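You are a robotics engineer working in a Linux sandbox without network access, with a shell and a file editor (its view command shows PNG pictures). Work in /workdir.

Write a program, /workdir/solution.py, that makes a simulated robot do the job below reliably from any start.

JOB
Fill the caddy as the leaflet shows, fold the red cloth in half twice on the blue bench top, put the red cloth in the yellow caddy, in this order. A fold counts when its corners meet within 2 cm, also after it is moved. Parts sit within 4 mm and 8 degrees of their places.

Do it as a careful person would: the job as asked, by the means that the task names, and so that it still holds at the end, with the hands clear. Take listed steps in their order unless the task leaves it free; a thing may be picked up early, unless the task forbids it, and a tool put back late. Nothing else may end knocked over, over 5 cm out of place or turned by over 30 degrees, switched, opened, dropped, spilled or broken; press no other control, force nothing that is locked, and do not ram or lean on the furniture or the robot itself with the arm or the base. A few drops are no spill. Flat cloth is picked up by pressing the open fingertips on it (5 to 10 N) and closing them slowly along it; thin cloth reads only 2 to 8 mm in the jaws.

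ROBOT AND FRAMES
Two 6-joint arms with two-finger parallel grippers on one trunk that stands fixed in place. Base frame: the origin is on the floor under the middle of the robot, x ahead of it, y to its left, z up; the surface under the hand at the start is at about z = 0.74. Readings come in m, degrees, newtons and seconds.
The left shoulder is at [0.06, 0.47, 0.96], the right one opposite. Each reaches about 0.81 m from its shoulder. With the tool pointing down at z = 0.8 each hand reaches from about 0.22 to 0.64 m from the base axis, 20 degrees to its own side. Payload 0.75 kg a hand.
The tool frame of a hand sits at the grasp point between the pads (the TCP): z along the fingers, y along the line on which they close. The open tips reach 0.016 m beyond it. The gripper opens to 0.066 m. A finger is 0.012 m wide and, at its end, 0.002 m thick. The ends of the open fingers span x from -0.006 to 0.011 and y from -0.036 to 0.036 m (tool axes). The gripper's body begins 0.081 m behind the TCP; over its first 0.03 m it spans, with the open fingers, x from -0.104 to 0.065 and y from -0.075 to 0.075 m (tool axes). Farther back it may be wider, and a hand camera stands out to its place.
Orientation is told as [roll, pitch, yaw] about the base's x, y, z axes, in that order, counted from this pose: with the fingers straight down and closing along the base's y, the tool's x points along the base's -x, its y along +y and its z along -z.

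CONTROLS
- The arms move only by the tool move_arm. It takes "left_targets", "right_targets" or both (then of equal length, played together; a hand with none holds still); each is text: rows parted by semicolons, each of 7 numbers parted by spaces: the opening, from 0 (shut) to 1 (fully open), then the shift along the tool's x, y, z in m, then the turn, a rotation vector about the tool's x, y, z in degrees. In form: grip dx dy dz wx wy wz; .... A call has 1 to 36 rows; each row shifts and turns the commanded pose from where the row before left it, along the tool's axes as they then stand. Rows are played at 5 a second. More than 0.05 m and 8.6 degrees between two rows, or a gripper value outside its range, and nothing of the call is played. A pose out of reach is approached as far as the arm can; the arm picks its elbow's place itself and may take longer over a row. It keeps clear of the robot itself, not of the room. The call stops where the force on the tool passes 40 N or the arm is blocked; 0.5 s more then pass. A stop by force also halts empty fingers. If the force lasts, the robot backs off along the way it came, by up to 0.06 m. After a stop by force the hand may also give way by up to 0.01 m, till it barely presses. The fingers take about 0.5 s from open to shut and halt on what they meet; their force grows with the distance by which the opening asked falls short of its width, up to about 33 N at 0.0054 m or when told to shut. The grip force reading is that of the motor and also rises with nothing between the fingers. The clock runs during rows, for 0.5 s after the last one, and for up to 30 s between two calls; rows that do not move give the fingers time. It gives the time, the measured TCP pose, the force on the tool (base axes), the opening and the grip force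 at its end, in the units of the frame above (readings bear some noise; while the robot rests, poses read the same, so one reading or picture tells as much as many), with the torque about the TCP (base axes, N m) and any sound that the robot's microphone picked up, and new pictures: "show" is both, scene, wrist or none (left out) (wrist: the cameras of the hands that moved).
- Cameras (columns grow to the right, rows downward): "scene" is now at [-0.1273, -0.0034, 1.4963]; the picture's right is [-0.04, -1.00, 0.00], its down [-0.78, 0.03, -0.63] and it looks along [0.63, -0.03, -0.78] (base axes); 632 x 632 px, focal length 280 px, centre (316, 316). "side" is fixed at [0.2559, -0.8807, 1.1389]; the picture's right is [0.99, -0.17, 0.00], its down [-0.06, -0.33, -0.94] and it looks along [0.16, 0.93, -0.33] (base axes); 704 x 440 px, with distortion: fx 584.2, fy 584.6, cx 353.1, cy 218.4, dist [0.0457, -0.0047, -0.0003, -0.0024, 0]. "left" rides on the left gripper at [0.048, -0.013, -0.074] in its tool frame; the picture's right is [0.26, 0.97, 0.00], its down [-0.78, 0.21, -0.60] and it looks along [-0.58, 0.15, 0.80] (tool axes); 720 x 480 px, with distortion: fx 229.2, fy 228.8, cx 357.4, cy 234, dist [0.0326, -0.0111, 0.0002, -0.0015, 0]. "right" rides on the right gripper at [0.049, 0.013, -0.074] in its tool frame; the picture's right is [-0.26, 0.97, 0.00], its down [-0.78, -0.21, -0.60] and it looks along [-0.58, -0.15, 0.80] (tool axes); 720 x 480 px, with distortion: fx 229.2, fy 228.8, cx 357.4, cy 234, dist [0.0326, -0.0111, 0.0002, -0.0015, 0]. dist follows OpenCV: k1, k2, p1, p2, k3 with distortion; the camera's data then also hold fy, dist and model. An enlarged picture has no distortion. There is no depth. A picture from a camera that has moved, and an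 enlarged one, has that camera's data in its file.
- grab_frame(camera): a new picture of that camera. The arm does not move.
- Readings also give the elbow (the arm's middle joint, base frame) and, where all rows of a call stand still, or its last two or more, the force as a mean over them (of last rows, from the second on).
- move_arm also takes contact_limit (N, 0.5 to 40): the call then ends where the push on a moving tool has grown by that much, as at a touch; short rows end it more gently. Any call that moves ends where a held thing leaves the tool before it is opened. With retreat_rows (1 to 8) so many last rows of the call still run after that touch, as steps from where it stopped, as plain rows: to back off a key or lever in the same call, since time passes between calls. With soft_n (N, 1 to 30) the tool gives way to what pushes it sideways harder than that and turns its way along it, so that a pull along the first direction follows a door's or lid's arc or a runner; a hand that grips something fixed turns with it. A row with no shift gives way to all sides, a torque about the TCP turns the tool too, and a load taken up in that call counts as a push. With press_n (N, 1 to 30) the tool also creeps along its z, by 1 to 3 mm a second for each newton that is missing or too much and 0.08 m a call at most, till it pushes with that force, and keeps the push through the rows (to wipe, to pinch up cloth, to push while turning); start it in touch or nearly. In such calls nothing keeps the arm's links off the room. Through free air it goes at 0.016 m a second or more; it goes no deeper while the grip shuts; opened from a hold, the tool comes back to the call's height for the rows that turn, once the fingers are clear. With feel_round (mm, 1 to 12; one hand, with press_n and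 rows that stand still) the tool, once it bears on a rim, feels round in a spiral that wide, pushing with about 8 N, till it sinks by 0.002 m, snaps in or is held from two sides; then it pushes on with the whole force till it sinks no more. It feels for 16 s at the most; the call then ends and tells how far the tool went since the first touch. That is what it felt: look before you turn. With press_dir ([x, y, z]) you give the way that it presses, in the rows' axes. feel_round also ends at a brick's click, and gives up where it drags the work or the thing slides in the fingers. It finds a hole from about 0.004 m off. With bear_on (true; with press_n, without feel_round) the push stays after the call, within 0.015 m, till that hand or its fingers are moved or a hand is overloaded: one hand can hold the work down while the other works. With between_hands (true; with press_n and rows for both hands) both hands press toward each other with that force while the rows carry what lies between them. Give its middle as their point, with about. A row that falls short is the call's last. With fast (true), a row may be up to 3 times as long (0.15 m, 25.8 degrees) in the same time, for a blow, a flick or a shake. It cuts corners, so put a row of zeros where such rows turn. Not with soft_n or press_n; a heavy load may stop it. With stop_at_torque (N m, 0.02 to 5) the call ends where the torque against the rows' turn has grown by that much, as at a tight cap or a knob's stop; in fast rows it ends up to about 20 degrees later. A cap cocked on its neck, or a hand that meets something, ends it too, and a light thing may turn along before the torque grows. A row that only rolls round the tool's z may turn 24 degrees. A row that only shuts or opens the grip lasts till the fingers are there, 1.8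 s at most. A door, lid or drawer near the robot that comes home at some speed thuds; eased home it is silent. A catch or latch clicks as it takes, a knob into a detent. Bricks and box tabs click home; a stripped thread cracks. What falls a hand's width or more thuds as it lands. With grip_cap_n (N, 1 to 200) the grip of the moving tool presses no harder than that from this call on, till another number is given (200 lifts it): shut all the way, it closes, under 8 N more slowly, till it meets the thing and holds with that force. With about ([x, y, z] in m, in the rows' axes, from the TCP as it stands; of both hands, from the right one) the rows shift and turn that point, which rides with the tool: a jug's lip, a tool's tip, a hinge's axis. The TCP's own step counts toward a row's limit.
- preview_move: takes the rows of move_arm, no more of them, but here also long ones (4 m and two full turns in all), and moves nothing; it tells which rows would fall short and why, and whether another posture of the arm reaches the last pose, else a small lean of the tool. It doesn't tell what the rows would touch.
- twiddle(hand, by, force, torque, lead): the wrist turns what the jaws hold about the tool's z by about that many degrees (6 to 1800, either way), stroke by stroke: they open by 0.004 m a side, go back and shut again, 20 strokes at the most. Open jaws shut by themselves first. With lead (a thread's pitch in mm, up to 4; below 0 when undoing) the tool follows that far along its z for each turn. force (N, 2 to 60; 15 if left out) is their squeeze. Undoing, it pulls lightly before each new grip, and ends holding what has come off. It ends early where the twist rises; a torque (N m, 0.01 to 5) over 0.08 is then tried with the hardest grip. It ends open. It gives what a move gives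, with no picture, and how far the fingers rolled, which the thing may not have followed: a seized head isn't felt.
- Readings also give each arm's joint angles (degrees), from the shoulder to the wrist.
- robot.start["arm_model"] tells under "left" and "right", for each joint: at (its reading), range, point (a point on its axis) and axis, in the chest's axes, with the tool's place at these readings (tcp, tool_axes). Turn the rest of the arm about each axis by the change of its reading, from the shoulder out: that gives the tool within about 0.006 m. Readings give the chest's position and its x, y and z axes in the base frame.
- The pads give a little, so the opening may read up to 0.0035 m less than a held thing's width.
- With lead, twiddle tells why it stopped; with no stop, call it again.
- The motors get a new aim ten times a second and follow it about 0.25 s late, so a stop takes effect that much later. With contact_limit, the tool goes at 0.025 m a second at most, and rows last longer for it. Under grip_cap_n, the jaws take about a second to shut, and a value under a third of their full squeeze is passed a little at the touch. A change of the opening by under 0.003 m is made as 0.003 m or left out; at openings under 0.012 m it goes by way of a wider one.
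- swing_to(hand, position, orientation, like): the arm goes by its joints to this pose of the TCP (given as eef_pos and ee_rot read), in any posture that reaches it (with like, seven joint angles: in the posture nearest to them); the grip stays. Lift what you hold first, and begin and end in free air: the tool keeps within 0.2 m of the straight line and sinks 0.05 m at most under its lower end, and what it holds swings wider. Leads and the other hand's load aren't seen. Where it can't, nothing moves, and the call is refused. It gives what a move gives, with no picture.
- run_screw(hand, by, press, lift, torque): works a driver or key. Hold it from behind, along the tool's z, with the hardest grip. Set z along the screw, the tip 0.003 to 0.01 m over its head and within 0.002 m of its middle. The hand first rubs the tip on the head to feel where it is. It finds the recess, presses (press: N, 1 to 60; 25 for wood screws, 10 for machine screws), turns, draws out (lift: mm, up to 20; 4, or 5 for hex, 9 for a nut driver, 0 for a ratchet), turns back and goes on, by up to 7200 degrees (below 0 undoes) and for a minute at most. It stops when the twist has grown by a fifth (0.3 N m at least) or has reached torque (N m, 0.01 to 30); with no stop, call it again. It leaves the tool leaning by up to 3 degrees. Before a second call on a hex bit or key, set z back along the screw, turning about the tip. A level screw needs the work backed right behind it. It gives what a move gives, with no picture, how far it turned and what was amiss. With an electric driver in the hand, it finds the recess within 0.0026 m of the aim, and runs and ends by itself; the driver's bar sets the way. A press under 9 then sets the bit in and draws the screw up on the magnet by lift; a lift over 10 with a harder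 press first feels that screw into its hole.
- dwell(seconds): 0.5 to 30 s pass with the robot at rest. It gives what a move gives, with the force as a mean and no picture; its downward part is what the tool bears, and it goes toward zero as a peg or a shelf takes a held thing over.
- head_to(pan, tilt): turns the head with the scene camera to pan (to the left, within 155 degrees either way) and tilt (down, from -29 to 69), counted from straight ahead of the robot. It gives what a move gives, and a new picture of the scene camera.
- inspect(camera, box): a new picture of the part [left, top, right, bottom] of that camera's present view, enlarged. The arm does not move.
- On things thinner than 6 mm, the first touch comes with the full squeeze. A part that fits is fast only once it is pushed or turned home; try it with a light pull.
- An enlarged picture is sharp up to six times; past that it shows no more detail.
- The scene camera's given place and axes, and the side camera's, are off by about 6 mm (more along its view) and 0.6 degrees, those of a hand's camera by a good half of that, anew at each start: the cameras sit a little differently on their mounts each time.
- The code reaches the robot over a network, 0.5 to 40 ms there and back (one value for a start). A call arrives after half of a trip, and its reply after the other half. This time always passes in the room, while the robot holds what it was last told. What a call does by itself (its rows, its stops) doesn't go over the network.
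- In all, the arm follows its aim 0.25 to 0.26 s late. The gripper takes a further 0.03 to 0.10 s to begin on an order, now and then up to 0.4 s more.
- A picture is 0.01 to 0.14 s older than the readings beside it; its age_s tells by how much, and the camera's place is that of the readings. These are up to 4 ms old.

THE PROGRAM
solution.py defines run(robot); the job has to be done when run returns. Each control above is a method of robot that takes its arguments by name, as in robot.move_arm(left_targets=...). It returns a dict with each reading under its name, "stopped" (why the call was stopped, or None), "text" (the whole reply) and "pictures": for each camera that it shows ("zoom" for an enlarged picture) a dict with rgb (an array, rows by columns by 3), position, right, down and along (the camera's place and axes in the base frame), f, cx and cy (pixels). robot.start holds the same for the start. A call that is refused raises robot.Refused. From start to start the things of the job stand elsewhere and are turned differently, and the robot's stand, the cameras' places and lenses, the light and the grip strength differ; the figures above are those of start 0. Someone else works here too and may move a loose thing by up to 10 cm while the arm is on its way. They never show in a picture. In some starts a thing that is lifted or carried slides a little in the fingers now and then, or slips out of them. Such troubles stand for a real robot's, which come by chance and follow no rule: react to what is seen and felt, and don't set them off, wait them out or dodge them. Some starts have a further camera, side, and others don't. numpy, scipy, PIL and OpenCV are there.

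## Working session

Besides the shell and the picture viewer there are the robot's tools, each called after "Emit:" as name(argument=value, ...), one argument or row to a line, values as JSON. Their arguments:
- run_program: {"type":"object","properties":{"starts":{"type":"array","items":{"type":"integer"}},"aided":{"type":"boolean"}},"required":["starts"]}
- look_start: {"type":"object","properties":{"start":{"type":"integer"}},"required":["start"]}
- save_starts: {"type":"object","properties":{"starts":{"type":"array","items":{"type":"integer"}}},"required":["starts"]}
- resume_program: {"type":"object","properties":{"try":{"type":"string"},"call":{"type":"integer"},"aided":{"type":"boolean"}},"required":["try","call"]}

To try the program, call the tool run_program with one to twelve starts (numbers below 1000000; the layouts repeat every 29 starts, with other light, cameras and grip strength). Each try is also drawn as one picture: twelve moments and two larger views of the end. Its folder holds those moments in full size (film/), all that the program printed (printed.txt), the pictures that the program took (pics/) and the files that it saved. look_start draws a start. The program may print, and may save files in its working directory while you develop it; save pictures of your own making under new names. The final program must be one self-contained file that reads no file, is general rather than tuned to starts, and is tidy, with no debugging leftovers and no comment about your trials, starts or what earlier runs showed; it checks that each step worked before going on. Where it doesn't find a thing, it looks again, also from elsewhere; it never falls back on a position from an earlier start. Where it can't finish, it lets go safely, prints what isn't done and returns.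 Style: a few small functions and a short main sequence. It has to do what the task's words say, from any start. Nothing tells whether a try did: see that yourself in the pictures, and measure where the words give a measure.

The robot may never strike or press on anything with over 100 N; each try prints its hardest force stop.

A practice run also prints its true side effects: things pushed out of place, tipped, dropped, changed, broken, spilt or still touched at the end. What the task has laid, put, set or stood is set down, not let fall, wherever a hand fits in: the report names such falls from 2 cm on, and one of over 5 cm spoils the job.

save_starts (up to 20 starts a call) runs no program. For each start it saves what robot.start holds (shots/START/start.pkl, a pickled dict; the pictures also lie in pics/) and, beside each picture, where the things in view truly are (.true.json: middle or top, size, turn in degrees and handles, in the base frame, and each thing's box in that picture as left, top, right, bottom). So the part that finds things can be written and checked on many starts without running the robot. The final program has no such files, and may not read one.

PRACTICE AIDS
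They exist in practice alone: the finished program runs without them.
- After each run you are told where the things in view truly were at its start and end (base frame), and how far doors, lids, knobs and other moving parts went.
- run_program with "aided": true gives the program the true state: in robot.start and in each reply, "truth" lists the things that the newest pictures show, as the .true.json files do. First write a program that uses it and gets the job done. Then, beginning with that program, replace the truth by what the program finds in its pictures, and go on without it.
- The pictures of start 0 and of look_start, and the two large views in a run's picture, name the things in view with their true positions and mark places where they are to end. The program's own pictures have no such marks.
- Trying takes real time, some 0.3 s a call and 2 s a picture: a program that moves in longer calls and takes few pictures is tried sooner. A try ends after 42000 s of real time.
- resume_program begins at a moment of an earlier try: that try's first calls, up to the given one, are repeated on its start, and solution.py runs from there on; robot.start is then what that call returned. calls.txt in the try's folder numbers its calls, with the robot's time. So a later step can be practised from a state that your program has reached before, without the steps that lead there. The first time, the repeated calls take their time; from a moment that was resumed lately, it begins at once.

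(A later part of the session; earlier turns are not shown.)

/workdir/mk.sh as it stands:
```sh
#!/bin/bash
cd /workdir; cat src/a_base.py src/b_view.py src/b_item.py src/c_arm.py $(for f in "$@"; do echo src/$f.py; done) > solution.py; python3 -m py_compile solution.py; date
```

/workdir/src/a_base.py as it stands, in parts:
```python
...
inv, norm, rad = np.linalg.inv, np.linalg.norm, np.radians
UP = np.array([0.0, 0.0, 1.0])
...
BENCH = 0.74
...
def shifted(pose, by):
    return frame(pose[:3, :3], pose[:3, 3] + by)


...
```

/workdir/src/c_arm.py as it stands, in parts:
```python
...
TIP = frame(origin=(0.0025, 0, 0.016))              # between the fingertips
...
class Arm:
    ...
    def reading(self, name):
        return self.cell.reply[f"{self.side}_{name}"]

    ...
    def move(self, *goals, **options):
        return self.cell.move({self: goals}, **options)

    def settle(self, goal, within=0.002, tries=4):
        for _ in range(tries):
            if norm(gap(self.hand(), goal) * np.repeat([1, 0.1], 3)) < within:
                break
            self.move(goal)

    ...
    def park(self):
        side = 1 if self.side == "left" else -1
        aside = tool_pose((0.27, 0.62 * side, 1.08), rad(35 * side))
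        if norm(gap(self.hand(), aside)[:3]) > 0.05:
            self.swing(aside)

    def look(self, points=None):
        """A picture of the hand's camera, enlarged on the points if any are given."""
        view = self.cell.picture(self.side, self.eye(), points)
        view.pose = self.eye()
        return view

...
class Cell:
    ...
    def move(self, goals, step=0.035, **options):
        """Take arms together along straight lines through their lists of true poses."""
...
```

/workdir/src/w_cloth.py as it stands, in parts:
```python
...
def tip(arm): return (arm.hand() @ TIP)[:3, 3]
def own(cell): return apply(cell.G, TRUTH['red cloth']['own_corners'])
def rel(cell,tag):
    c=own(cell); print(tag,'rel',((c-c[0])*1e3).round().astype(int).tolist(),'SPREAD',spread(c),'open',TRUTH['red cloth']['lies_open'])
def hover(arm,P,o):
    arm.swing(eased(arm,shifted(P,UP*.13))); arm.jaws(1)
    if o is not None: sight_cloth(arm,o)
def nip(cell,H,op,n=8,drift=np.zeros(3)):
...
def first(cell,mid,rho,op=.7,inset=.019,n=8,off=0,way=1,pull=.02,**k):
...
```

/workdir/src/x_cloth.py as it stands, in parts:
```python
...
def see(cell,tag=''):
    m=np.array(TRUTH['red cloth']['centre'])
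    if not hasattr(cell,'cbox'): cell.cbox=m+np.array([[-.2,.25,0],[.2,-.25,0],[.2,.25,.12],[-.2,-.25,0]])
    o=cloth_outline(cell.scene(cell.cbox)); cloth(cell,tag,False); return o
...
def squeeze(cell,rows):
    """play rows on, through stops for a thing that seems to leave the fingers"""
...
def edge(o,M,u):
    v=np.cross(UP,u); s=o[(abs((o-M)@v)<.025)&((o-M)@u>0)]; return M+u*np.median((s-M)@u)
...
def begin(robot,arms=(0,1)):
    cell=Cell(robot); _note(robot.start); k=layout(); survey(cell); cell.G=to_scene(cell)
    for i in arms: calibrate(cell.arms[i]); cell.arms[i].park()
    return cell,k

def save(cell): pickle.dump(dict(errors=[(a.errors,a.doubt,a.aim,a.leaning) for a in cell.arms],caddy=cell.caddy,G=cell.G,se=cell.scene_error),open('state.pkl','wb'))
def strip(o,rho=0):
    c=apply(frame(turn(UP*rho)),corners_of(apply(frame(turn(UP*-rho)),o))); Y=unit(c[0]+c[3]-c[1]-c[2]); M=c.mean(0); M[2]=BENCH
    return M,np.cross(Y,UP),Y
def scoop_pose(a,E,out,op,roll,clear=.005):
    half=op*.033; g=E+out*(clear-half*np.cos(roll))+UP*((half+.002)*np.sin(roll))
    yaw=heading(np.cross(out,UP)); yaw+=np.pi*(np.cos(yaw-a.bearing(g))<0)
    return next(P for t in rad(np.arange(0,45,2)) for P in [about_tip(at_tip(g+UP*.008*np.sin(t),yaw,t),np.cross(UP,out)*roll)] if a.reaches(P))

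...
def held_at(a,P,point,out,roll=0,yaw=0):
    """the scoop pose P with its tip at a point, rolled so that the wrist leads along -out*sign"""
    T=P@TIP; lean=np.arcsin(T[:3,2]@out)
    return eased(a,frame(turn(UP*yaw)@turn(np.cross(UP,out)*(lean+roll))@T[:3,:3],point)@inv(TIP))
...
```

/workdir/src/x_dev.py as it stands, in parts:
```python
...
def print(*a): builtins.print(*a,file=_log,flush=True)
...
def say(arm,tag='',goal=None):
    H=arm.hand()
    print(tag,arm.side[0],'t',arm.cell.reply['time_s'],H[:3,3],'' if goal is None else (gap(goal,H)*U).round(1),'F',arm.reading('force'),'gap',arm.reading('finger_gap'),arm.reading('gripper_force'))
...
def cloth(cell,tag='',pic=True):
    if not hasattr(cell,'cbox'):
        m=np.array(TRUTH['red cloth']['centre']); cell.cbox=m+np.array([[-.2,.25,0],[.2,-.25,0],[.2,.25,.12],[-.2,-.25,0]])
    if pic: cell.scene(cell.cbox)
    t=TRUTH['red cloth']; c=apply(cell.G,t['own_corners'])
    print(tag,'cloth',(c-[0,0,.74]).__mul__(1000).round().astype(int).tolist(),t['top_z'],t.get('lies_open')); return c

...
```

```bash
cd /workdir; cat src/x_dev.py src/x_cloth.py src/w_cloth.py src/e22.py; cat m2.py; cat lg.sh
```

```text
import pickle
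np.set_printoptions(precision=3,suppress=True,linewidth=170)
TRUTH={}
import builtins
_log=open('log.txt','w')
def print(*a): builtins.print(*a,file=_log,flush=True)
_call=Cell.call
def _note(r):
    for t in r.get('truth') or []: TRUTH[t['name']+('T' if 'top' in t else '')]=t
def _spy(self,control,**a):
    r=_call(self,control,**a); _note(r)
    if r.get('stopped'): print('STOP',r['time_s'],r['stopped'])
    extra=[l for l in r['text'].split('\n') if not l.startswith(('left_','right_','time_s','chest','head pan','truth','left joints','right joints','stopped','stops so')) and l.strip()]
    if extra and control in ('move_arm','swing_to'): print('TEXT',r.get('time_s'),' | '.join(extra)[:260])
    return r
Cell.call=_spy
U=np.repeat([1e3,57.3],3)
TAB=np.array([[0.455, -0.2, 0.384, 0.258], [0.51, -0.227, 0.398, 0.266], [0.509, -0.284, 0.399, 0.239], [0.534, -0.249, 0.385, 0.236], [0.44, -0.045, 0.404, 0.432], [0.511, -0.257, 0.401, 0.272], [0.56, -0.494, 0.455, 0.02], [0.455, -0.35, 0.384, 0.06], [0.557, -0.21, 0.459, 0.298], [0.496, -0.358, 0.41, 0.104], [0.455, -0.2, 0.41, 0.204], [0.471, -0.299, 0.384, 0.208], [0.474, -0.45, 0.415, 0.072], [0.505, -0.15, 0.447, 0.284], [0.455, -0.3, 0.387, 0.146], [0.487, -0.394, 0.405, 0.165], [0.507, -0.344, 0.383, 0.118], [0.455, -0.2, 0.415, 0.232], [0.51, -0.259, 0.407, 0.264], [0.481, -0.324, 0.418, 0.088], [0.539, -0.256, 0.397, 0.171], [0.447, -0.406, 0.377, 0.079], [0.526, -0.317, 0.388, 0.114], [0.48, -0.354, 0.385, 0.134], [0.483, -0.216, 0.386, 0.219], [0.455, -0.2, 0.403, 0.221], [0.473, -0.22, 0.414, 0.266], [0.488, -0.237, 0.413, 0.227], [0.565, -0.34, 0.419, 0.154]])
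def layout():
    return int(np.argmin(norm(TAB-[*TRUTH['yellow caddy']['centre'][:2],*TRUTH['red cloth']['centre'][:2]],axis=1)))
def say(arm,tag='',goal=None):
    H=arm.hand()
    print(tag,arm.side[0],'t',arm.cell.reply['time_s'],H[:3,3],'' if goal is None else (gap(goal,H)*U).round(1),'F',arm.reading('force'),'gap',arm.reading('finger_gap'),arm.reading('gripper_force'))
def to_scene(cell):
    t=TRUTH['yellow caddy']; return cell.caddy@inv(frame(turn(UP*rad(t['yaw'])),(*t['centre'][:2],BENCH)))
def cloth(cell,tag='',pic=True):
    if not hasattr(cell,'cbox'):
        m=np.array(TRUTH['red cloth']['centre']); cell.cbox=m+np.array([[-.2,.25,0],[.2,-.25,0],[.2,.25,.12],[-.2,-.25,0]])
    if pic: cell.scene(cell.cbox)
    t=TRUTH['red cloth']; c=apply(cell.G,t['own_corners'])
    print(tag,'cloth',(c-[0,0,.74]).__mul__(1000).round().astype(int).tolist(),t['top_z'],t.get('lies_open')); return c

def guarded(f):
    def run(robot):
        try: f(robot)
        except Exception:
            import traceback; print(traceback.format_exc()[-700:])
    return run
N={'purple':'purple capped bottle','blue':'blue capped bottle','green':'green capped bottle','red':'red capped bottle','spirit':'small spirit bottle','thermometer':'thermometer case','marker':'black labelling marker'}
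D=[]
def keep(tag,v,arm,part,**more):
    D.append(dict(tag=tag,k=part.name,rgb=cv2.imencode('.png',v.rgb.astype(np.uint8))[1],pose=v.pose,focal=v.focal,centre=v.centre,dist=v.dist,hand=arm.hand(),truth=dict(TRUTH.get(N[part.name],{})),caddy=arm.cell.caddy,**more))
    pickle.dump(D[-1],open('d.pkl','ab'))
def err(cell,part,pose):
    t=TRUTH.get(N[part.name])
    if not t: return ''
    return ((apply(pose,UP*part.height/2)-apply(cell.G,t['centre']))*1e3).round(1),round((np.degrees(heading(pose[:,0])-heading(cell.G[:,0]))-t['yaw']+90+180)%360-180),t['tilt']
def at_tip(point,yaw,tilt=0): return tool_pose(point,yaw,tilt)@inv(TIP)
def fit_tilt(arm,pts,yaw,lo=0):
    return next(t for t in rad(np.arange(lo,70,2)) if all(arm.stretch(at_tip(p,yaw,t))<.58 for p in pts))
def about_tip(P,rv):
    T=P@TIP; return frame(turn(rv)@T[:3,:3],T[:3,3])@inv(TIP)
def eased(arm,P):
    axis=unit(np.cross(P[:3,2],(P@TIP)[:3,3]-arm.shoulder))
    for a in rad(np.arange(0,70)):
        Q=about_tip(P,axis*a)
        if arm.reaches(Q): return Q
    raise Trouble('out of reach')
def see(cell,tag=''):
    m=np.array(TRUTH['red cloth']['centre'])
    if not hasattr(cell,'cbox'): cell.cbox=m+np.array([[-.2,.25,0],[.2,-.25,0],[.2,.25,.12],[-.2,-.25,0]])
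    o=cloth_outline(cell.scene(cell.cbox)); cloth(cell,tag,False); return o
def sight_cloth(arm,o):
    v=arm.look(); before=arm.hand()
    pose,info,met=fit_outline(v,o)
    arm.learn_eye(pose,info); print('sight',arm.side,met.sum(),len(met),(gap(before,arm.hand())*U).round(1))
def pinch(cell,poses,o,op=1.0,n=6,steps=6):
    for a,P in poses.items():
        a.swing(eased(a,shifted(P,UP*.14))); a.jaws(1)
        if o is not None: sight_cloth(a,o)
        a.jaws(op)
        if len(poses)>1 and a is cell.left and norm((poses[cell.left]-poses[cell.right])[:3,3])<.25: a.park()
    light={}
    for a,P in list(poses.items())[::-1]:
        if norm((a.hand()-P)[:3,3])>.2: a.swing(eased(a,shifted(P,UP*.1)@frame(origin=(0,0,-.04))))
        light[a]=a.press(P,n); say(a,'press',P)
    if len(poses)==1: a.look()
    pushed={a:a.aim for a in poses}
    squeeze(cell,{a:[(pushed[a],x) for x in np.r_[np.linspace(op,0,steps+1)[1:],0,0]] for a in poses})
    for a,P in poses.items(): say(a,'shut',P); a.stopped=False
    squeeze(cell,{a:[(light[a],0)] for a in poses})
def squeeze(cell,rows):
    """play rows on, through stops for a thing that seems to leave the fingers"""
    import re
    for _ in range(8):
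        try: return cell.play(rows)
        except Trouble as t:
            if 'left the tool' not in str(t): raise
            n=int(re.search(r'row (\d+)',str(t))[1])
            for a in rows: a.stopped=False
            rows={a:r[min(n-1,len(r)-1):] for a,r in rows.items()}
def line(H,way):
    a,b=[(P@TIP)[:3,3] for P in H.values()]; u=unit(np.cross(UP,a-b)); u*=np.sign(u@way)
    return frame(turn(UP*heading(u)),(a+b)/2)
def fold(cell,H,way,goal,depth,pull,tag):
    F=line(H,way)
    rel={a:shifted(inv(F)@P,np.array([0,1,0])*np.sign((inv(F)@P@TIP)[1,3])*pull/2) for a,P in H.items()}
    drag=depth+.02; hang=depth-.015
    def at(G,x,z,roll=0): return {a:eased(a,G@nudge([x,0,z,0,roll,0])@rel[a]) for a in H}
    def go(*ps): cell.move({a:[p[a] for p in ps] for a in H},step=.02)
    top=goal@frame(origin=(-drag,0,0))
    go(at(F,0,.02),at(F,0,depth/2),*[at(blend(F,top,s),0,depth+.02) for s in (0,.25,.5,.75,1)])
    cloth(cell,tag+'up'); print([a.reading('finger_gap') for a in H])
    if tag=='2':
        for a in H: a.look()
    path=[at(goal,-drag*(1-s),h,rad(15)*s) for s,h in ((0,hang),(.2,hang-.012),(.4,hang*.72),(.6,hang*.48),(.8,hang*.25),(1,.008))]
    go(*path)
    cell.play({a:[(a.aim,.15),(a.aim,.3),(a.aim,.45)] for a in H})
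    go(at(goal,.02,.028,rad(15)),at(goal,.02,.13,rad(15)))
    for a in H: a.park()
    return see(cell,tag+'done')
def fold1(cell,mid,rho,op=.7,inset=.019,pull=.008,off=0,way=1,skew=0):
    L,R=cell.arms; o=see(cell); c=corners_of(o); c[:,2]=BENCH+.001
    X=unit(c[3]+c[2]-c[0]-c[1]); Y=np.cross(UP,X); hx=heading(X)
    A=(c[1]+c[2])/2; B=(c[0]+c[3])/2; Y=unit(B-A); M=(A+B)/2-X*off; A=edge(o,M,-Y)+Y*inset; B=edge(o,M,Y)-Y*inset; A-=X*skew; B+=X*skew
    H={L:at_tip(B,hx-np.pi/2,fit_tilt(L,[B],hx-np.pi/2,10)),R:at_tip(A,hx+np.pi/2,fit_tilt(R,[A],hx+np.pi/2,10))}
    pinch(cell,H,o,op)
    rho+=np.pi*(way<0); return fold(cell,H,X*way,frame(turn(UP*rho),np.r_[mid,BENCH+.001]+along(rho)*.075),.15,pull,'1')
def edge(o,M,u):
    v=np.cross(UP,u); s=o[(abs((o-M)@v)<.025)&((o-M)@u>0)]; return M+u*np.median((s-M)@u)
def fold2(cell,o,rho,folded,dy,tf,to,inset=.008,op=.7,pull=.004,side=-1,shift=.0):
    L,R=cell.arms
    c=apply(frame(turn(UP*rho)),corners_of(apply(frame(turn(UP*-rho)),o)))
    Y=unit(c[0]-c[1]); X=np.cross(Y,UP); M=(c[0]+c[1])/2+X*.07; M[2]=BENCH+.001
    other=L if folded is R else R
    A=edge(o,M,X)-X*.02; B=edge(o,M,-X)+X*inset; print('grips',A,B,norm(A-B))
    H={folded:at_tip(A,heading(-X)+rad(dy),rad(tf)),other:at_tip(B,heading(X),rad(to))}; print('stretch',[a.stretch(P) for a,P in H.items()])
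    H={a:H[a] for a in cell.arms}
    pinch(cell,H,o,op)
    F=line(H,Y*side)
    return fold(cell,H,Y*side,F@frame(origin=(.09+shift,0,0)),.19,pull,'2')
def begin(robot,arms=(0,1)):
    cell=Cell(robot); _note(robot.start); k=layout(); survey(cell); cell.G=to_scene(cell)
    for i in arms: calibrate(cell.arms[i]); cell.arms[i].park()
    return cell,k

def save(cell): pickle.dump(dict(errors=[(a.errors,a.doubt,a.aim,a.leaning) for a in cell.arms],caddy=cell.caddy,G=cell.G,se=cell.scene_error),open('state.pkl','wb'))
def strip(o,rho=0):
    c=apply(frame(turn(UP*rho)),corners_of(apply(frame(turn(UP*-rho)),o))); Y=unit(c[0]+c[3]-c[1]-c[2]); M=c.mean(0); M[2]=BENCH
    return M,np.cross(Y,UP),Y
def scoop_pose(a,E,out,op,roll,clear=.005):
    half=op*.033; g=E+out*(clear-half*np.cos(roll))+UP*((half+.002)*np.sin(roll))
    yaw=heading(np.cross(out,UP)); yaw+=np.pi*(np.cos(yaw-a.bearing(g))<0)
    return next(P for t in rad(np.arange(0,45,2)) for P in [about_tip(at_tip(g+UP*.008*np.sin(t),yaw,t),np.cross(UP,out)*roll)] if a.reaches(P))

def spread(c): return int(round(1e3*max(norm(a-b) for a in c for b in c)))
def scoop(cell,a,o,out_hint,op=.6,roll=5,clear=.005,n=7,side=0):
    M,X,Y=strip(o); out=max((X,-X,Y,-Y),key=lambda u:u@out_hint)
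    E=edge(o,M+np.cross(UP,out)*side,out); P=scoop_pose(a,E,out,op,rad(roll),clear)
    print('scoop',a.side,E,out,'tilt',np.degrees(np.arccos(-P[2,2])).round())
    pinch(cell,{a:P},o,op,n); return P,out
def held_at(a,P,point,out,roll=0,yaw=0):
    """the scoop pose P with its tip at a point, rolled so that the wrist leads along -out*sign"""
    T=P@TIP; lean=np.arcsin(T[:3,2]@out)
    return eased(a,frame(turn(UP*yaw)@turn(np.cross(UP,out)*(lean+roll))@T[:3,:3],point)@inv(TIP))
def let_off(a,P,way,op=.35):
    a.jaws(op/2,op); a.move(eased(a,shifted(P,way*.025+UP*.015)),eased(a,shifted(P,way*.03+UP*.12)),step=.02); a.park()
def fold2A(cell,a,o,hint,apex=.12,tail=.027,drag=0):
    M,X,Y=strip(o); out=Y*np.sign(Y@hint); far=edge(o,M,-out)
    P,out=scoop(cell,a,o,out); S=(P@TIP)[:3,3]; S[2]=BENCH
    if drag: path=[(0,.02),(0,.1),(0,drag)]
    else: path=[(0,.015),(.025,.06),(.07,apex*.9),(.13,apex),(.19,apex)]
    a.move(*[held_at(a,P,S-out*s+UP*h,out) for s,h in path],step=.02)
    o2=see(cell,'mid'); a.look(); print('gap',a.reading('finger_gap'))
    c=apply(cell.G,TRUTH['red cloth']['own_corners']); low=c[[1,2]] if hint[1]>0 else c[[0,3]]; up=c[[0,3]] if hint[1]>0 else c[[1,2]]
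    tip=(a.hand()@TIP)[:3,3]; v=np.cross(UP,out); print('upper corners rel tip',(up-tip)@v*1e3,(up-tip)[:,2]*1e3)
    side=((up-tip)@v).mean(); goal=low.mean(0)-v*side+out*tail; goal[2]=BENCH
    d=goal-tip; d[2]=0; h0=tip[2]-BENCH
    path=[(.25,h0*.93,4),(.5,h0*.75,8),(.7,h0*.52,12),(.87,h0*.28,15),(1,.012,15)]
    poses=[held_at(a,P,goal-d*(1-s)+UP*h,out,-rad(r)) for s,h,r in path]
    a.move(*poses,step=.02); a.settle(poses[-1],.003,2); say(a,'laid',poses[-1]); a.look(); cloth(cell,'laid')
    let_off(a,poses[-1],-out)
    o=see(cell,'2done'); print('SPREAD2',spread(np.array(TRUTH['red cloth']['own_corners']))); return o
def relay(cell,a,o,hint,depth,flip=False,**k):
    """scoop an edge of the packet, hang it and lay it down again"""
    P,out=scoop(cell,a,o,hint,**k); S=(P@TIP)[:3,3]; S[2]=BENCH
    a.move(*[held_at(a,P,S-out*s*depth+UP*h*depth,out) for s,h in ((0,.1),(.1,.4),(.35,.75),(.7,.98),(.85,1.15))],step=.02)
    cloth(cell,'hang'); a.look(); print('gap',a.reading('finger_gap'))
    way=-out if flip else out; end=S-out*depth if flip else S; hang=depth-.025
    poses=[held_at(a,P,end-way*depth*(1-s)+UP*h,out,rad(15)*s*(way@out)) for s,h in ((0,hang+.03),(0,hang),(.2,hang-.012),(.4,hang*.72),(.6,hang*.48),(.8,hang*.25),(1,.012))]
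    a.move(*poses,step=.02); let_off(a,poses[-1],way)
    o=see(cell,'relaid'); print('SPREAD3',spread(np.array(TRUTH['red cloth']['own_corners']))); return o

def shut(cell,a,light,op,drift=np.zeros(3),steps=6):
    pushed=a.aim; rows=[(shifted(pushed,drift*s),op*(1-s)) for s in np.r_[np.linspace(0,1,steps+1)[1:],1,1]]
    for i in range(3):
        try: cell.play({a:rows}); break
        except Trouble: a.stopped=False; a.aim=a.read(); rows=rows[-3:]
    say(a,'shut'); a.stopped=False; cell.play({a:[(shifted(light,drift),0)]})
def approach(a,P,o,op):
    a.swing(eased(a,shifted(P,UP*.14))); a.jaws(1)
    if o is not None: sight_cloth(a,o)
    a.jaws(op)
def scoop2(cell,a,o,out_hint,op=.6,roll=5,clear=.005,n=7,keep=1,side=0):
    M,X,Y=strip(o); out=max((X,-X,Y,-Y),key=lambda u:u@out_hint)
    E=edge(o,M-X*side,out); P=scoop_pose(a,E,out,op,rad(roll),clear); approach(a,P,o,op)
    light=a.press(P,n); say(a,'press',P); print('torque',a.reading('torque')); a.look(); drift=-out*op*.033*keep
    shut(cell,a,light,op,drift); a.look(); return shifted(P,drift),out
def flip(cell,a,o,hint,yaw=0,bow=0,top=.18,**k):
    P,out=scoop2(cell,a,o,hint,**k); S=(P@TIP)[:3,3]; S[2]=BENCH; v=np.cross(out,UP)
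    up=[(0,.02,0),(.02,.06,.4),(.06,.1,.8),(.1,.14,1),(.13,top-.01,1),(.16,top,1)]
    a.move(*[held_at(a,P,S-out*s+UP*h+v*bow*w,out,0,rad(yaw)*w) for s,h,w in up],step=.02); a.look(); cloth(cell,'mid')
    c=apply(cell.G,TRUTH['red cloth']['own_corners']); low=c[[1,2]]
    tip=(a.hand()@TIP)[:3,3]
    goal=S-out*((S-low.mean(0))@out-.024); d=goal-tip; d[2]=0; h0=tip[2]-BENCH
    poses=[held_at(a,P,goal-d*(1-s)+UP*max(h0*h,.012),out,-rad(r),rad(yaw)*w) for s,h,r,w in [(.25,.9,8,1),(.5,.68,15,.8),(.75,.38,15,.4),(1,0,15,0)]]
    a.move(*poses[:2],step=.02); a.look(); cloth(cell,'down'); a.move(*poses[2:],step=.02); a.look()
    let_off(a,poses[-1],-out)
    o=see(cell,'2done'); print('SPREAD2',spread(np.array(TRUTH['red cloth']['own_corners']))); return o
def tip_pose(point, yaw, tilt=0.0, roll=0.0):
    return frame(turn(along(yaw) * roll) @ tool_pose(point, yaw, tilt)[:3, :3], point) @ inv(TIP)
def tip(arm): return (arm.hand() @ TIP)[:3, 3]
def own(cell): return apply(cell.G, TRUTH['red cloth']['own_corners'])
def rel(cell,tag):
    c=own(cell); print(tag,'rel',((c-c[0])*1e3).round().astype(int).tolist(),'SPREAD',spread(c),'open',TRUTH['red cloth']['lies_open'])
def hover(arm,P,o):
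    arm.swing(eased(arm,shifted(P,UP*.13))); arm.jaws(1)
    if o is not None: sight_cloth(arm,o)
def nip(cell,H,op,n=8,drift=np.zeros(3)):
    light={}
    for a,P in H.items():
        a.jaws(op); light[a]=a.press(P,n); say(a,'press',P)
    ops=np.linspace(op,.18,int((op-.18)/.06)+1)[1:]
    squeeze(cell,{a:[(shifted(a.aim,drift*(1-x/op)-UP*.0002*(i%2)),x) for i,x in enumerate(ops)] for a in H})
    print('half',[(a.reading('finger_gap'),a.reading('gripper_force')) for a in H])
    squeeze(cell,{a:[(shifted(light[a],drift*.8),.18),(shifted(light[a],drift+UP*.0005),.18),(shifted(light[a],drift+UP*.0005),0)] for a in H})
    for i,x in enumerate((.07,.09,.055,.12,.03,0)):
        weak=[a for a in H if a.reading('gripper_force')<14]
        if not weak or not x: break
        was=[(a.reading('finger_gap'),a.reading('gripper_force')) for a in weak]
        squeeze(cell,{a:[(a.aim,x),(a.aim,0)] for a in weak}); print('FIRM',x,was,[(a.reading('finger_gap'),a.reading('gripper_force')) for a in weak])
    for a,P in H.items(): print('NIP',a.side[0],i,a.reading('finger_gap'),a.reading('gripper_force'),(gap(shifted(P,drift),a.hand())*U).round(1))
    if min(a.reading('finger_gap') for a in H)<.0012: raise Trouble('no cloth')
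def hang_and_lay(cell,H,way,goal,depth,pull,tag,roll=15,comb=.04,low=.008,extra=.03,opn=.45):
    F=line(H,way)
    rel={a:shifted(inv(F)@P,np.array([0,1,0])*np.sign((inv(F)@P@TIP)[1,3])*pull/2) for a,P in H.items()}
    hang=depth-.023; drag=hang+extra
    def at(G,x,z,roll=0,s=1): return {a:eased(a,G@nudge([x,0,z,0,rad(roll),0])@blend(inv(F)@H[a],rel[a],s)) for a in H}
    def go(*ps): cell.move({a:[p[a] for p in ps] for a in H},step=.02)
    top=goal@frame(origin=(-drag,0,0))
    go(at(F,0,.02,0,.3)); cloth(cell,tag+'low')
    go(at(F,0,depth/2),at(blend(F,top,.1),0,depth),*[at(blend(F,top,s),0,depth+.02) for s in (.25,.5,.75,1)])
    cloth(cell,tag+'up'); print('gaps',[a.reading('finger_gap') for a in H])
    go(*[at(goal,-drag*(1-s),h,roll*s) for s,h in ((0,hang+.005),(.25,hang-.02),(.45,hang*.68),(.65,hang*.44),(.85,hang*.2),(1,low))])
    squeeze(cell,{a:[(a.aim,.25),(a.aim,opn)] for a in H})
    go(at(goal,comb,low+.004,roll),at(goal,comb+.005,.04,roll),at(goal,comb,.13,roll))
    for a in H: a.park()
    o=see(cell,tag+'done'); return o
def first(cell,mid,rho,op=.7,inset=.019,n=8,off=0,way=1,pull=.02,**k):
    L,R=cell.arms; o=see(cell); c=corners_of(o); c[:,2]=BENCH+.001
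    X=unit(c[3]+c[2]-c[0]-c[1]); hx=heading(X)
    A=(c[1]+c[2])/2; B=(c[0]+c[3])/2; Y=unit(B-A); M=(A+B)/2-X*off; A=edge(o,M,-Y)+Y*inset; B=edge(o,M,Y)-Y*inset
    H={L:at_tip(B,hx-np.pi/2,fit_tilt(L,[B],hx-np.pi/2,6)),R:at_tip(A,hx+np.pi/2,fit_tilt(R,[A],hx+np.pi/2,6))}
    for a in H: hover(a,H[a],o)
    nip(cell,H,op,n)
    r=rho+np.pi*(way<0)
    o=hang_and_lay(cell,H,X*way,frame(turn(UP*r),np.r_[mid,BENCH+.001]+along(r)*.052),.15,pull,tag='1',**k)
    c=own(cell); X=along(rho); Y=np.cross(UP,X)
    print('FOLD1 dx',round((c[3]-c[0])@X*1e3),round((c[2]-c[1])@X*1e3),'dy',round((c[3]-c[0])@Y*1e3),round((c[2]-c[1])@Y*1e3),'top',TRUTH['red cloth']['top_z'],TRUTH['red cloth']['lies_open'])
    return o

def lean(P,bearing,angle): return about_tip(P,np.cross(UP,along(bearing))*angle)

def flip7(cell,o,d=.025,inR=.02,top=.175,drag=.07,endL=50,hl=.012,tail=.03,tiltR=35,out=(0,1)):
    L,R=cell.arms; M,X,Y=strip(o); hx=heading(X); c=corners_of(o); c[:,2]=BENCH; c0=own(cell)
    bis=unit(X-Y); C=c0[[1,2]].mean(0); C[2]=BENCH; g=C-bis*d; yaw=heading(bis)
    t=next(t for t in rad(np.arange(-20,45,1)) if L.reaches(tip_pose(g,yaw,t))); print('tiltL',np.degrees(t))
    PL=tip_pose(g+UP*.008*abs(np.sin(t)),yaw,t); hover(L,PL,o); nip(cell,{L:PL},1,6); L.look(); a=tip(L); a[2]=BENCH
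    P1=shifted(lean(PL,hx+rad(80),rad(40)),UP*.02); L.move(shifted(PL,UP*.008),eased(L,P1),step=.02); L.look(); o1=see(cell,'Lheld')
    c1=corners_of(o1); c1[:,2]=BENCH; print('moved',((c1[1]-c[1])*1e3).round())
    B=edge(o1,c1[1]+Y*(inR+.005)+X*.03,-X); B+=Y*((c1[1]-B)@Y+inR)+X*.011; B[2]=BENCH+.005
    PR=tip_pose(B,hx+np.pi/2,rad(tiltR)); R.swing(shifted(PR,UP*.1-Y*.06-X*.02)); R.jaws(1); sight_cloth(R,o); R.move(shifted(PR,UP*.03)); nip(cell,{R:PR},.6,5); R.look()
    b=tip(R); b[2]=BENCH; wide=(a-b)@X; print('wide',wide,'off',(a-b)@Y)
    fwd=unit(X+Y)
    def lpose(p,s):
        E=tip_pose(p,heading(-fwd),rad(endL)); return eased(L,blend(frame(P1[:3,:3],p),E@TIP,s)@inv(TIP))
    def pair(p,s,u=1):
        q=p-X*wide
        return lpose(p,s),eased(R,blend(frame(PR[:3,:3],q),lean(tip_pose(q,hx),hx+rad(215),rad(42))@TIP,u)@inv(TIP))
    def go(*ps): cell.move({L:[p[0] for p in ps],R:[p[1] for p in ps]},step=.02)
    go(pair(a+UP*.025,0,0)); go(pair(a+UP*.06,.1,.2),pair(a+UP*.11-Y*drag*.3,.2,.6),pair(a+UP*top-Y*drag,.4))
    o2=see(cell,'top'); L.look(); R.look()
    t4=own(cell); low=t4[[0,3]].mean(0); print('seen',((corners_of(o2)[3]-low)*1e3).round(),'corner-tip',((t4[[1,2]]-tip(L))*1e3).round().tolist())
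    e=low-fwd*tail; e[2]=BENCH; D=e-tip(L); D[2]=0; print('D',D)
    path=[pair(e-D*(1-s)+UP*h,w) for s,h,w in ((.3,top*.92,.6),(.55,top*.72,.8),(.8,top*.42,1),(1,.025,1))]
    go(*path); say(L,'down',path[-1][0]); say(R,'down',path[-1][1]); cloth(cell,'down'); R.look()
    Q=path[-1][1]; squeeze(cell,{R:[(R.aim,.25),(R.aim,.6)]}); R.move(eased(R,shifted(Q,UP*.03-X*.01)),eased(R,shifted(Q,-Y*.05+UP*.12-X*.02)),step=.02); R.park()
    P=lpose(e+UP*hl,1); L.move(P,step=.01); L.settle(P,.002,3); say(L,'laid',P); L.look(); cloth(cell,'laid')
    squeeze(cell,{L:[(L.aim,x) for x in (.25,.5,.75,1)]}); L.look(); cloth(cell,'open',False)
    L.move(shifted(P,(fwd*out[0]+UP*out[1])*.05),shifted(P,fwd*.05+UP*.14),step=.015); L.park()
    o=see(cell,'2done'); rel(cell,'2'); return o
@guarded
def run(robot):
    cell,k=begin(robot); L,R=cell.arms; rho=0
    kw={12:dict(),16:dict(),22:dict(out=(1,.1)),21:dict(out=(1,.1)),23:dict(hl=.025,endL=60),28:dict(hl=.025,endL=60)}[k]; print(kw)
    o=first(cell,(.39,.2),rho,way=-1); save(cell)
    o=flip7(cell,o,**kw)
import sys,glob,cv2,numpy as np
# m2.py run size spec...  one column per start; spec like zoom:-1 left:-3
run,sz=sys.argv[1],int(sys.argv[2]); cols=[]
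for d in sorted(glob.glob(f'runs/{run}*'),key=lambda d:int(d.split('start')[-1])):
    col=[]
    for sp in sys.argv[3:]:
        pat,i=sp.split(':'); fs=sorted(glob.glob(f'{d}/pics/*{pat}.png'))
        try: f=fs[int(i)]; im=cv2.imread(f)
        except IndexError: f='x/none.png'; im=np.zeros((10,10,3),np.uint8)
        im=cv2.resize(im,(sz,sz if pat=='zoom' else sz*2//3),interpolation=cv2.INTER_AREA); t=d.split('start')[-1]+':'+f.split('/')[-1][:3]
        cv2.putText(im,t,(3,14),0,0.45,(0,0,0),3); cv2.putText(im,t,(3,14),0,0.45,(0,255,255),1); col.append(im)
    cols.append(np.vstack(col))
n=max(1,2000//sz); n=-(-len(cols)//-(-len(cols)//n)); cols+=[cols[0]*0]*(-len(cols)%n)
cv2.imwrite('v/a.png',np.vstack([np.hstack(cols[i:i+n]) for i in range(0,len(cols),n)]))
#!/bin/bash
# lg.sh run pattern
for d in /workdir/runs/$1*; do echo "== $(basename $d)"; grep -E "$2" $d/log.txt | sed 's/array//g' | cut -c1-${3:-170}; done
```

```bash
cd /workdir; cat > src/v_cloth.py <<'EOF'
def grab_end(cell,a,o,hint,op=.6,side=0,roll=5,clear=.005,keep=1,n=7):
    M,X,Y=strip(o); out=max((X,-X,Y,-Y),key=lambda u:u@hint)
    E=edge(o,M+X*side,out); P=scoop_pose(a,E,out,op,rad(roll),clear); hover(a,P,o)
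    drift=-out*op*.033*keep; nip(cell,{a:P},op,n,drift); a.look()
    return shifted(P,drift),out,E
def ulay(cell,a,o,hint,at,op=.6,side=0,lean=15,over=.21,tail=.012,comb=.04,**k):
    c0=own(cell); up=[0,3] if hint[1]>0 else [1,2]; lo=[1,2] if hint[1]>0 else [0,3]
    P,out,E=grab_end(cell,a,o,hint,op,side,**k); S=(P@TIP)[:3,3]; S[2]=BENCH; v=np.cross(UP,out)
    lat=(c0[up].mean(0)-S)@v
    def go(*ps): a.move(*[held_at(a,P,p,out,rad(r)) for p,r in ps],step=.02)
    Z=np.r_[at,BENCH]
    go((S+UP*.02,0)); cloth(cell,'low',False)
    go((S-out*.02+UP*.1,0),(S-out*.06+UP*.25,0),((S+Z)/2-out*.04+UP*.39,0),(Z+UP*.4,0)); cloth(cell,'hang'); a.look(); print('gap',a.reading('finger_gap'),'rel',((own(cell)-tip(a))*1e3).round().astype(int).tolist())
    L=tip(a)[2]-own(cell)[lo][:,2].mean()
    go((Z+UP*(L+.005),0),(Z-out*.04+UP*(L-.025),0),(Z-out*.1+UP*(L-.075),0),(Z-out*over+UP*.18,0)); cloth(cell,'half'); a.look()
    low=own(cell)[lo].mean(0); e=low-v*lat-out*tail; e[2]=BENCH; d=e-tip(a); d[2]=0; print('D',d)
    go(*[(e-d*(1-s)+UP*h,lean*s) for s,h in ((.25,.16),(.5,.125),(.7,.085))]); cloth(cell,'down'); a.look()
    go(*[(e-d*(1-s)+UP*h,lean*s) for s,h in ((.87,.045),(1,.012))]); Q=held_at(a,P,e+UP*.012,out,rad(lean)); a.settle(Q,.002,2); say(a,'laid',Q); cloth(cell,'laid'); a.look()
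    squeeze(cell,{a:[(a.aim,.25),(a.aim,.45)]}); cloth(cell,'open',False)
    go((e+out*comb+UP*.016,lean),(e+out*(comb+.005)+UP*.05,lean),(e+out*comb+UP*.13,lean)); a.park()
    o=see(cell,'2done'); rel(cell,'2'); return o
EOF
cat > src/e23.py <<'EOF'
@guarded
def run(robot):
    cell,k=begin(robot); L,R=cell.arms; rho=0; Y=np.array([0,1.,0])
    way,kw={12:(-1,dict()),16:(-1,dict(side=-.015)),22:(-1,dict(side=.015,op=.7)),19:(-1,dict(op=.7)),21:(1,dict()),23:(1,dict(side=.015)),28:(1,dict(side=-.015,op=.7)),14:(1,dict(op=.7))}[k]; print(way,kw)
    o=first(cell,(.39,.18 if way<0 else .12),rho,way=way); save(cell)
    o=ulay(cell,L,o,Y,(.39,.33),**kw) if way<0 else ulay(cell,R,o,-Y,(.36,-.08),**kw)
EOF
./mk.sh x_dev x_cloth w_cloth v_cloth e23; python3 -c "import solution"; ls runs | tail -8; sed -n 1,200p src/b_view.py | tail -75
```

```text
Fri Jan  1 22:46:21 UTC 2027
037_start23
037_start28
038_start12
038_start16
038_start21
038_start22
038_start23
038_start28
    """Of many similar poses of the caddy, the one whose edges lie best on the picture's."""
    edges, plain = caddy_edges(apply(inv(poses[len(poses) // 2]), view.pose[:3, 3]))
    score = cv2.GaussianBlur(np.clip(yellowness(view.rgb), 0, 0.2), (0, 0), 2)
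    middle, normal = middles(view.pixel(apply_each(poses, edges[:, ~plain])))
    return poses[np.argmax(np.nansum(sample(score, middle - 3 * normal) - sample(score, middle + 3 * normal), 1))]


def fit_caddy(view, caddy, spread=(0.01, 0.04), reaches=(24, 14, 8, 5, 3, 3)):
    """The camera pose from which the caddy looks as it does, its information, and the edges met."""
    edges, plain = caddy_edges(apply(inv(caddy), view.pose[:3, 3]))
    edges = apply(caddy, edges)

    def strength(pixels):
        rows = sample(view.rgb, pixels)
        wide = np.pad(rows, ((0, 0), (8, 3), (0, 0)), "edge")
        yellow, red = yellowness(wide), wide[..., 0] + 1
        inner = np.minimum(yellow[:, :-15], yellow[:, 5:-10])
        fall = np.where(plain[:, None], 1 - red[:, 15:] / red[:, 5:-10], inner - yellow[:, 15:])
        return norm(rows[:, :-4] - rows[:, 4:], axis=2) / 12 * np.clip(fall / 0.08 - 1, 0, 1) * (inner > 0.06)

    x, information, met = max((fit_edges(lambda x: view.pixel(edges, view.pose @ nudge(x)), strength, np.repeat(spread, 3),
                                         reaches[first:]) for first in range(len(reaches) - 2)), key=lambda fit: fit[2].sum())
    return view.pose @ nudge(x), information, met


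def find_caddy(view):
    """Search a scene picture for the caddy: its pose, and how many of its edges were met."""
    outline = view.outline(yellowness(view.rgb) > 0.17, BENCH + 0.015)
    (x, y), _, angle = cv2.minAreaRect(outline[:, :2].astype(np.float32))
    shifts, fits = np.arange(-0.021, 0.022, 0.003), []
    for quarter in (0, 90, 180, 270):
        caddy = best_overlap(view, np.array([
            frame(turn(UP * rad(angle + quarter + off)), (x + dx, y + dy, BENCH))
            for off in (-3, -1.5, 0, 1.5, 3) for dx in shifts for dy in shifts]))
        pose, _, met = fit_caddy(view, caddy, (0.02, 0.03), (8, 5, 3, 3))
        fits.append((view.pose @ inv(pose) @ caddy, met.sum()))
    return max(fits, key=lambda fit: fit[1])


def levelled(pose):
    """The same pose, flat on the bench."""
    return frame(turn(UP * heading(pose[:, 0])), (pose[0, 3], pose[1, 3], BENCH))


# ---------------------------------------------------------------- the cloth

def redness(rgb):
    """About 0.6 on the cloth; below 0.2 on the bench, the caddy and wood."""
    red, green, blue = np.moveaxis(rgb, -1, 0)
    return (red - green - np.abs(green - blue)) / (red + 20)


def cloth_outline(view, height=BENCH + 0.002):
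    return view.outline(redness(view.rgb) > 0.2, height)


def corners_of(outline):
    """An outline's four corners: near left, near right, far right, far left."""
    angle = rad((cv2.minAreaRect(outline[:, :2].astype(np.float32))[2] + 45) % 90 - 45)
    return np.array([outline[np.argmax(outline @ along(angle + way))] for way in rad([135, 225, 315, 45])])


def fit_outline(view, outline, spread=(0.008, 0.015), reaches=(24, 12, 6, 4)):
    """The camera pose from which the cloth's outline looks as it does, its information, and the edges met."""
    red, edges = redness(view.rgb), np.stack([outline[:-12:8], outline[12::8]])

    def strength(pixels):
        rows = sample(red, pixels)
        return (rows[:, :-4] - rows[:, 4:]) / 0.1 * (sample(view.rgb.max(2), pixels)[:, 4:] > 70)

    x, information, met = fit_edges(lambda x: view.pixel(edges, view.pose @ nudge(x)),
                                    strength, np.repeat(spread, 3), reaches)
    return view.pose @ nudge(x), information, met
```

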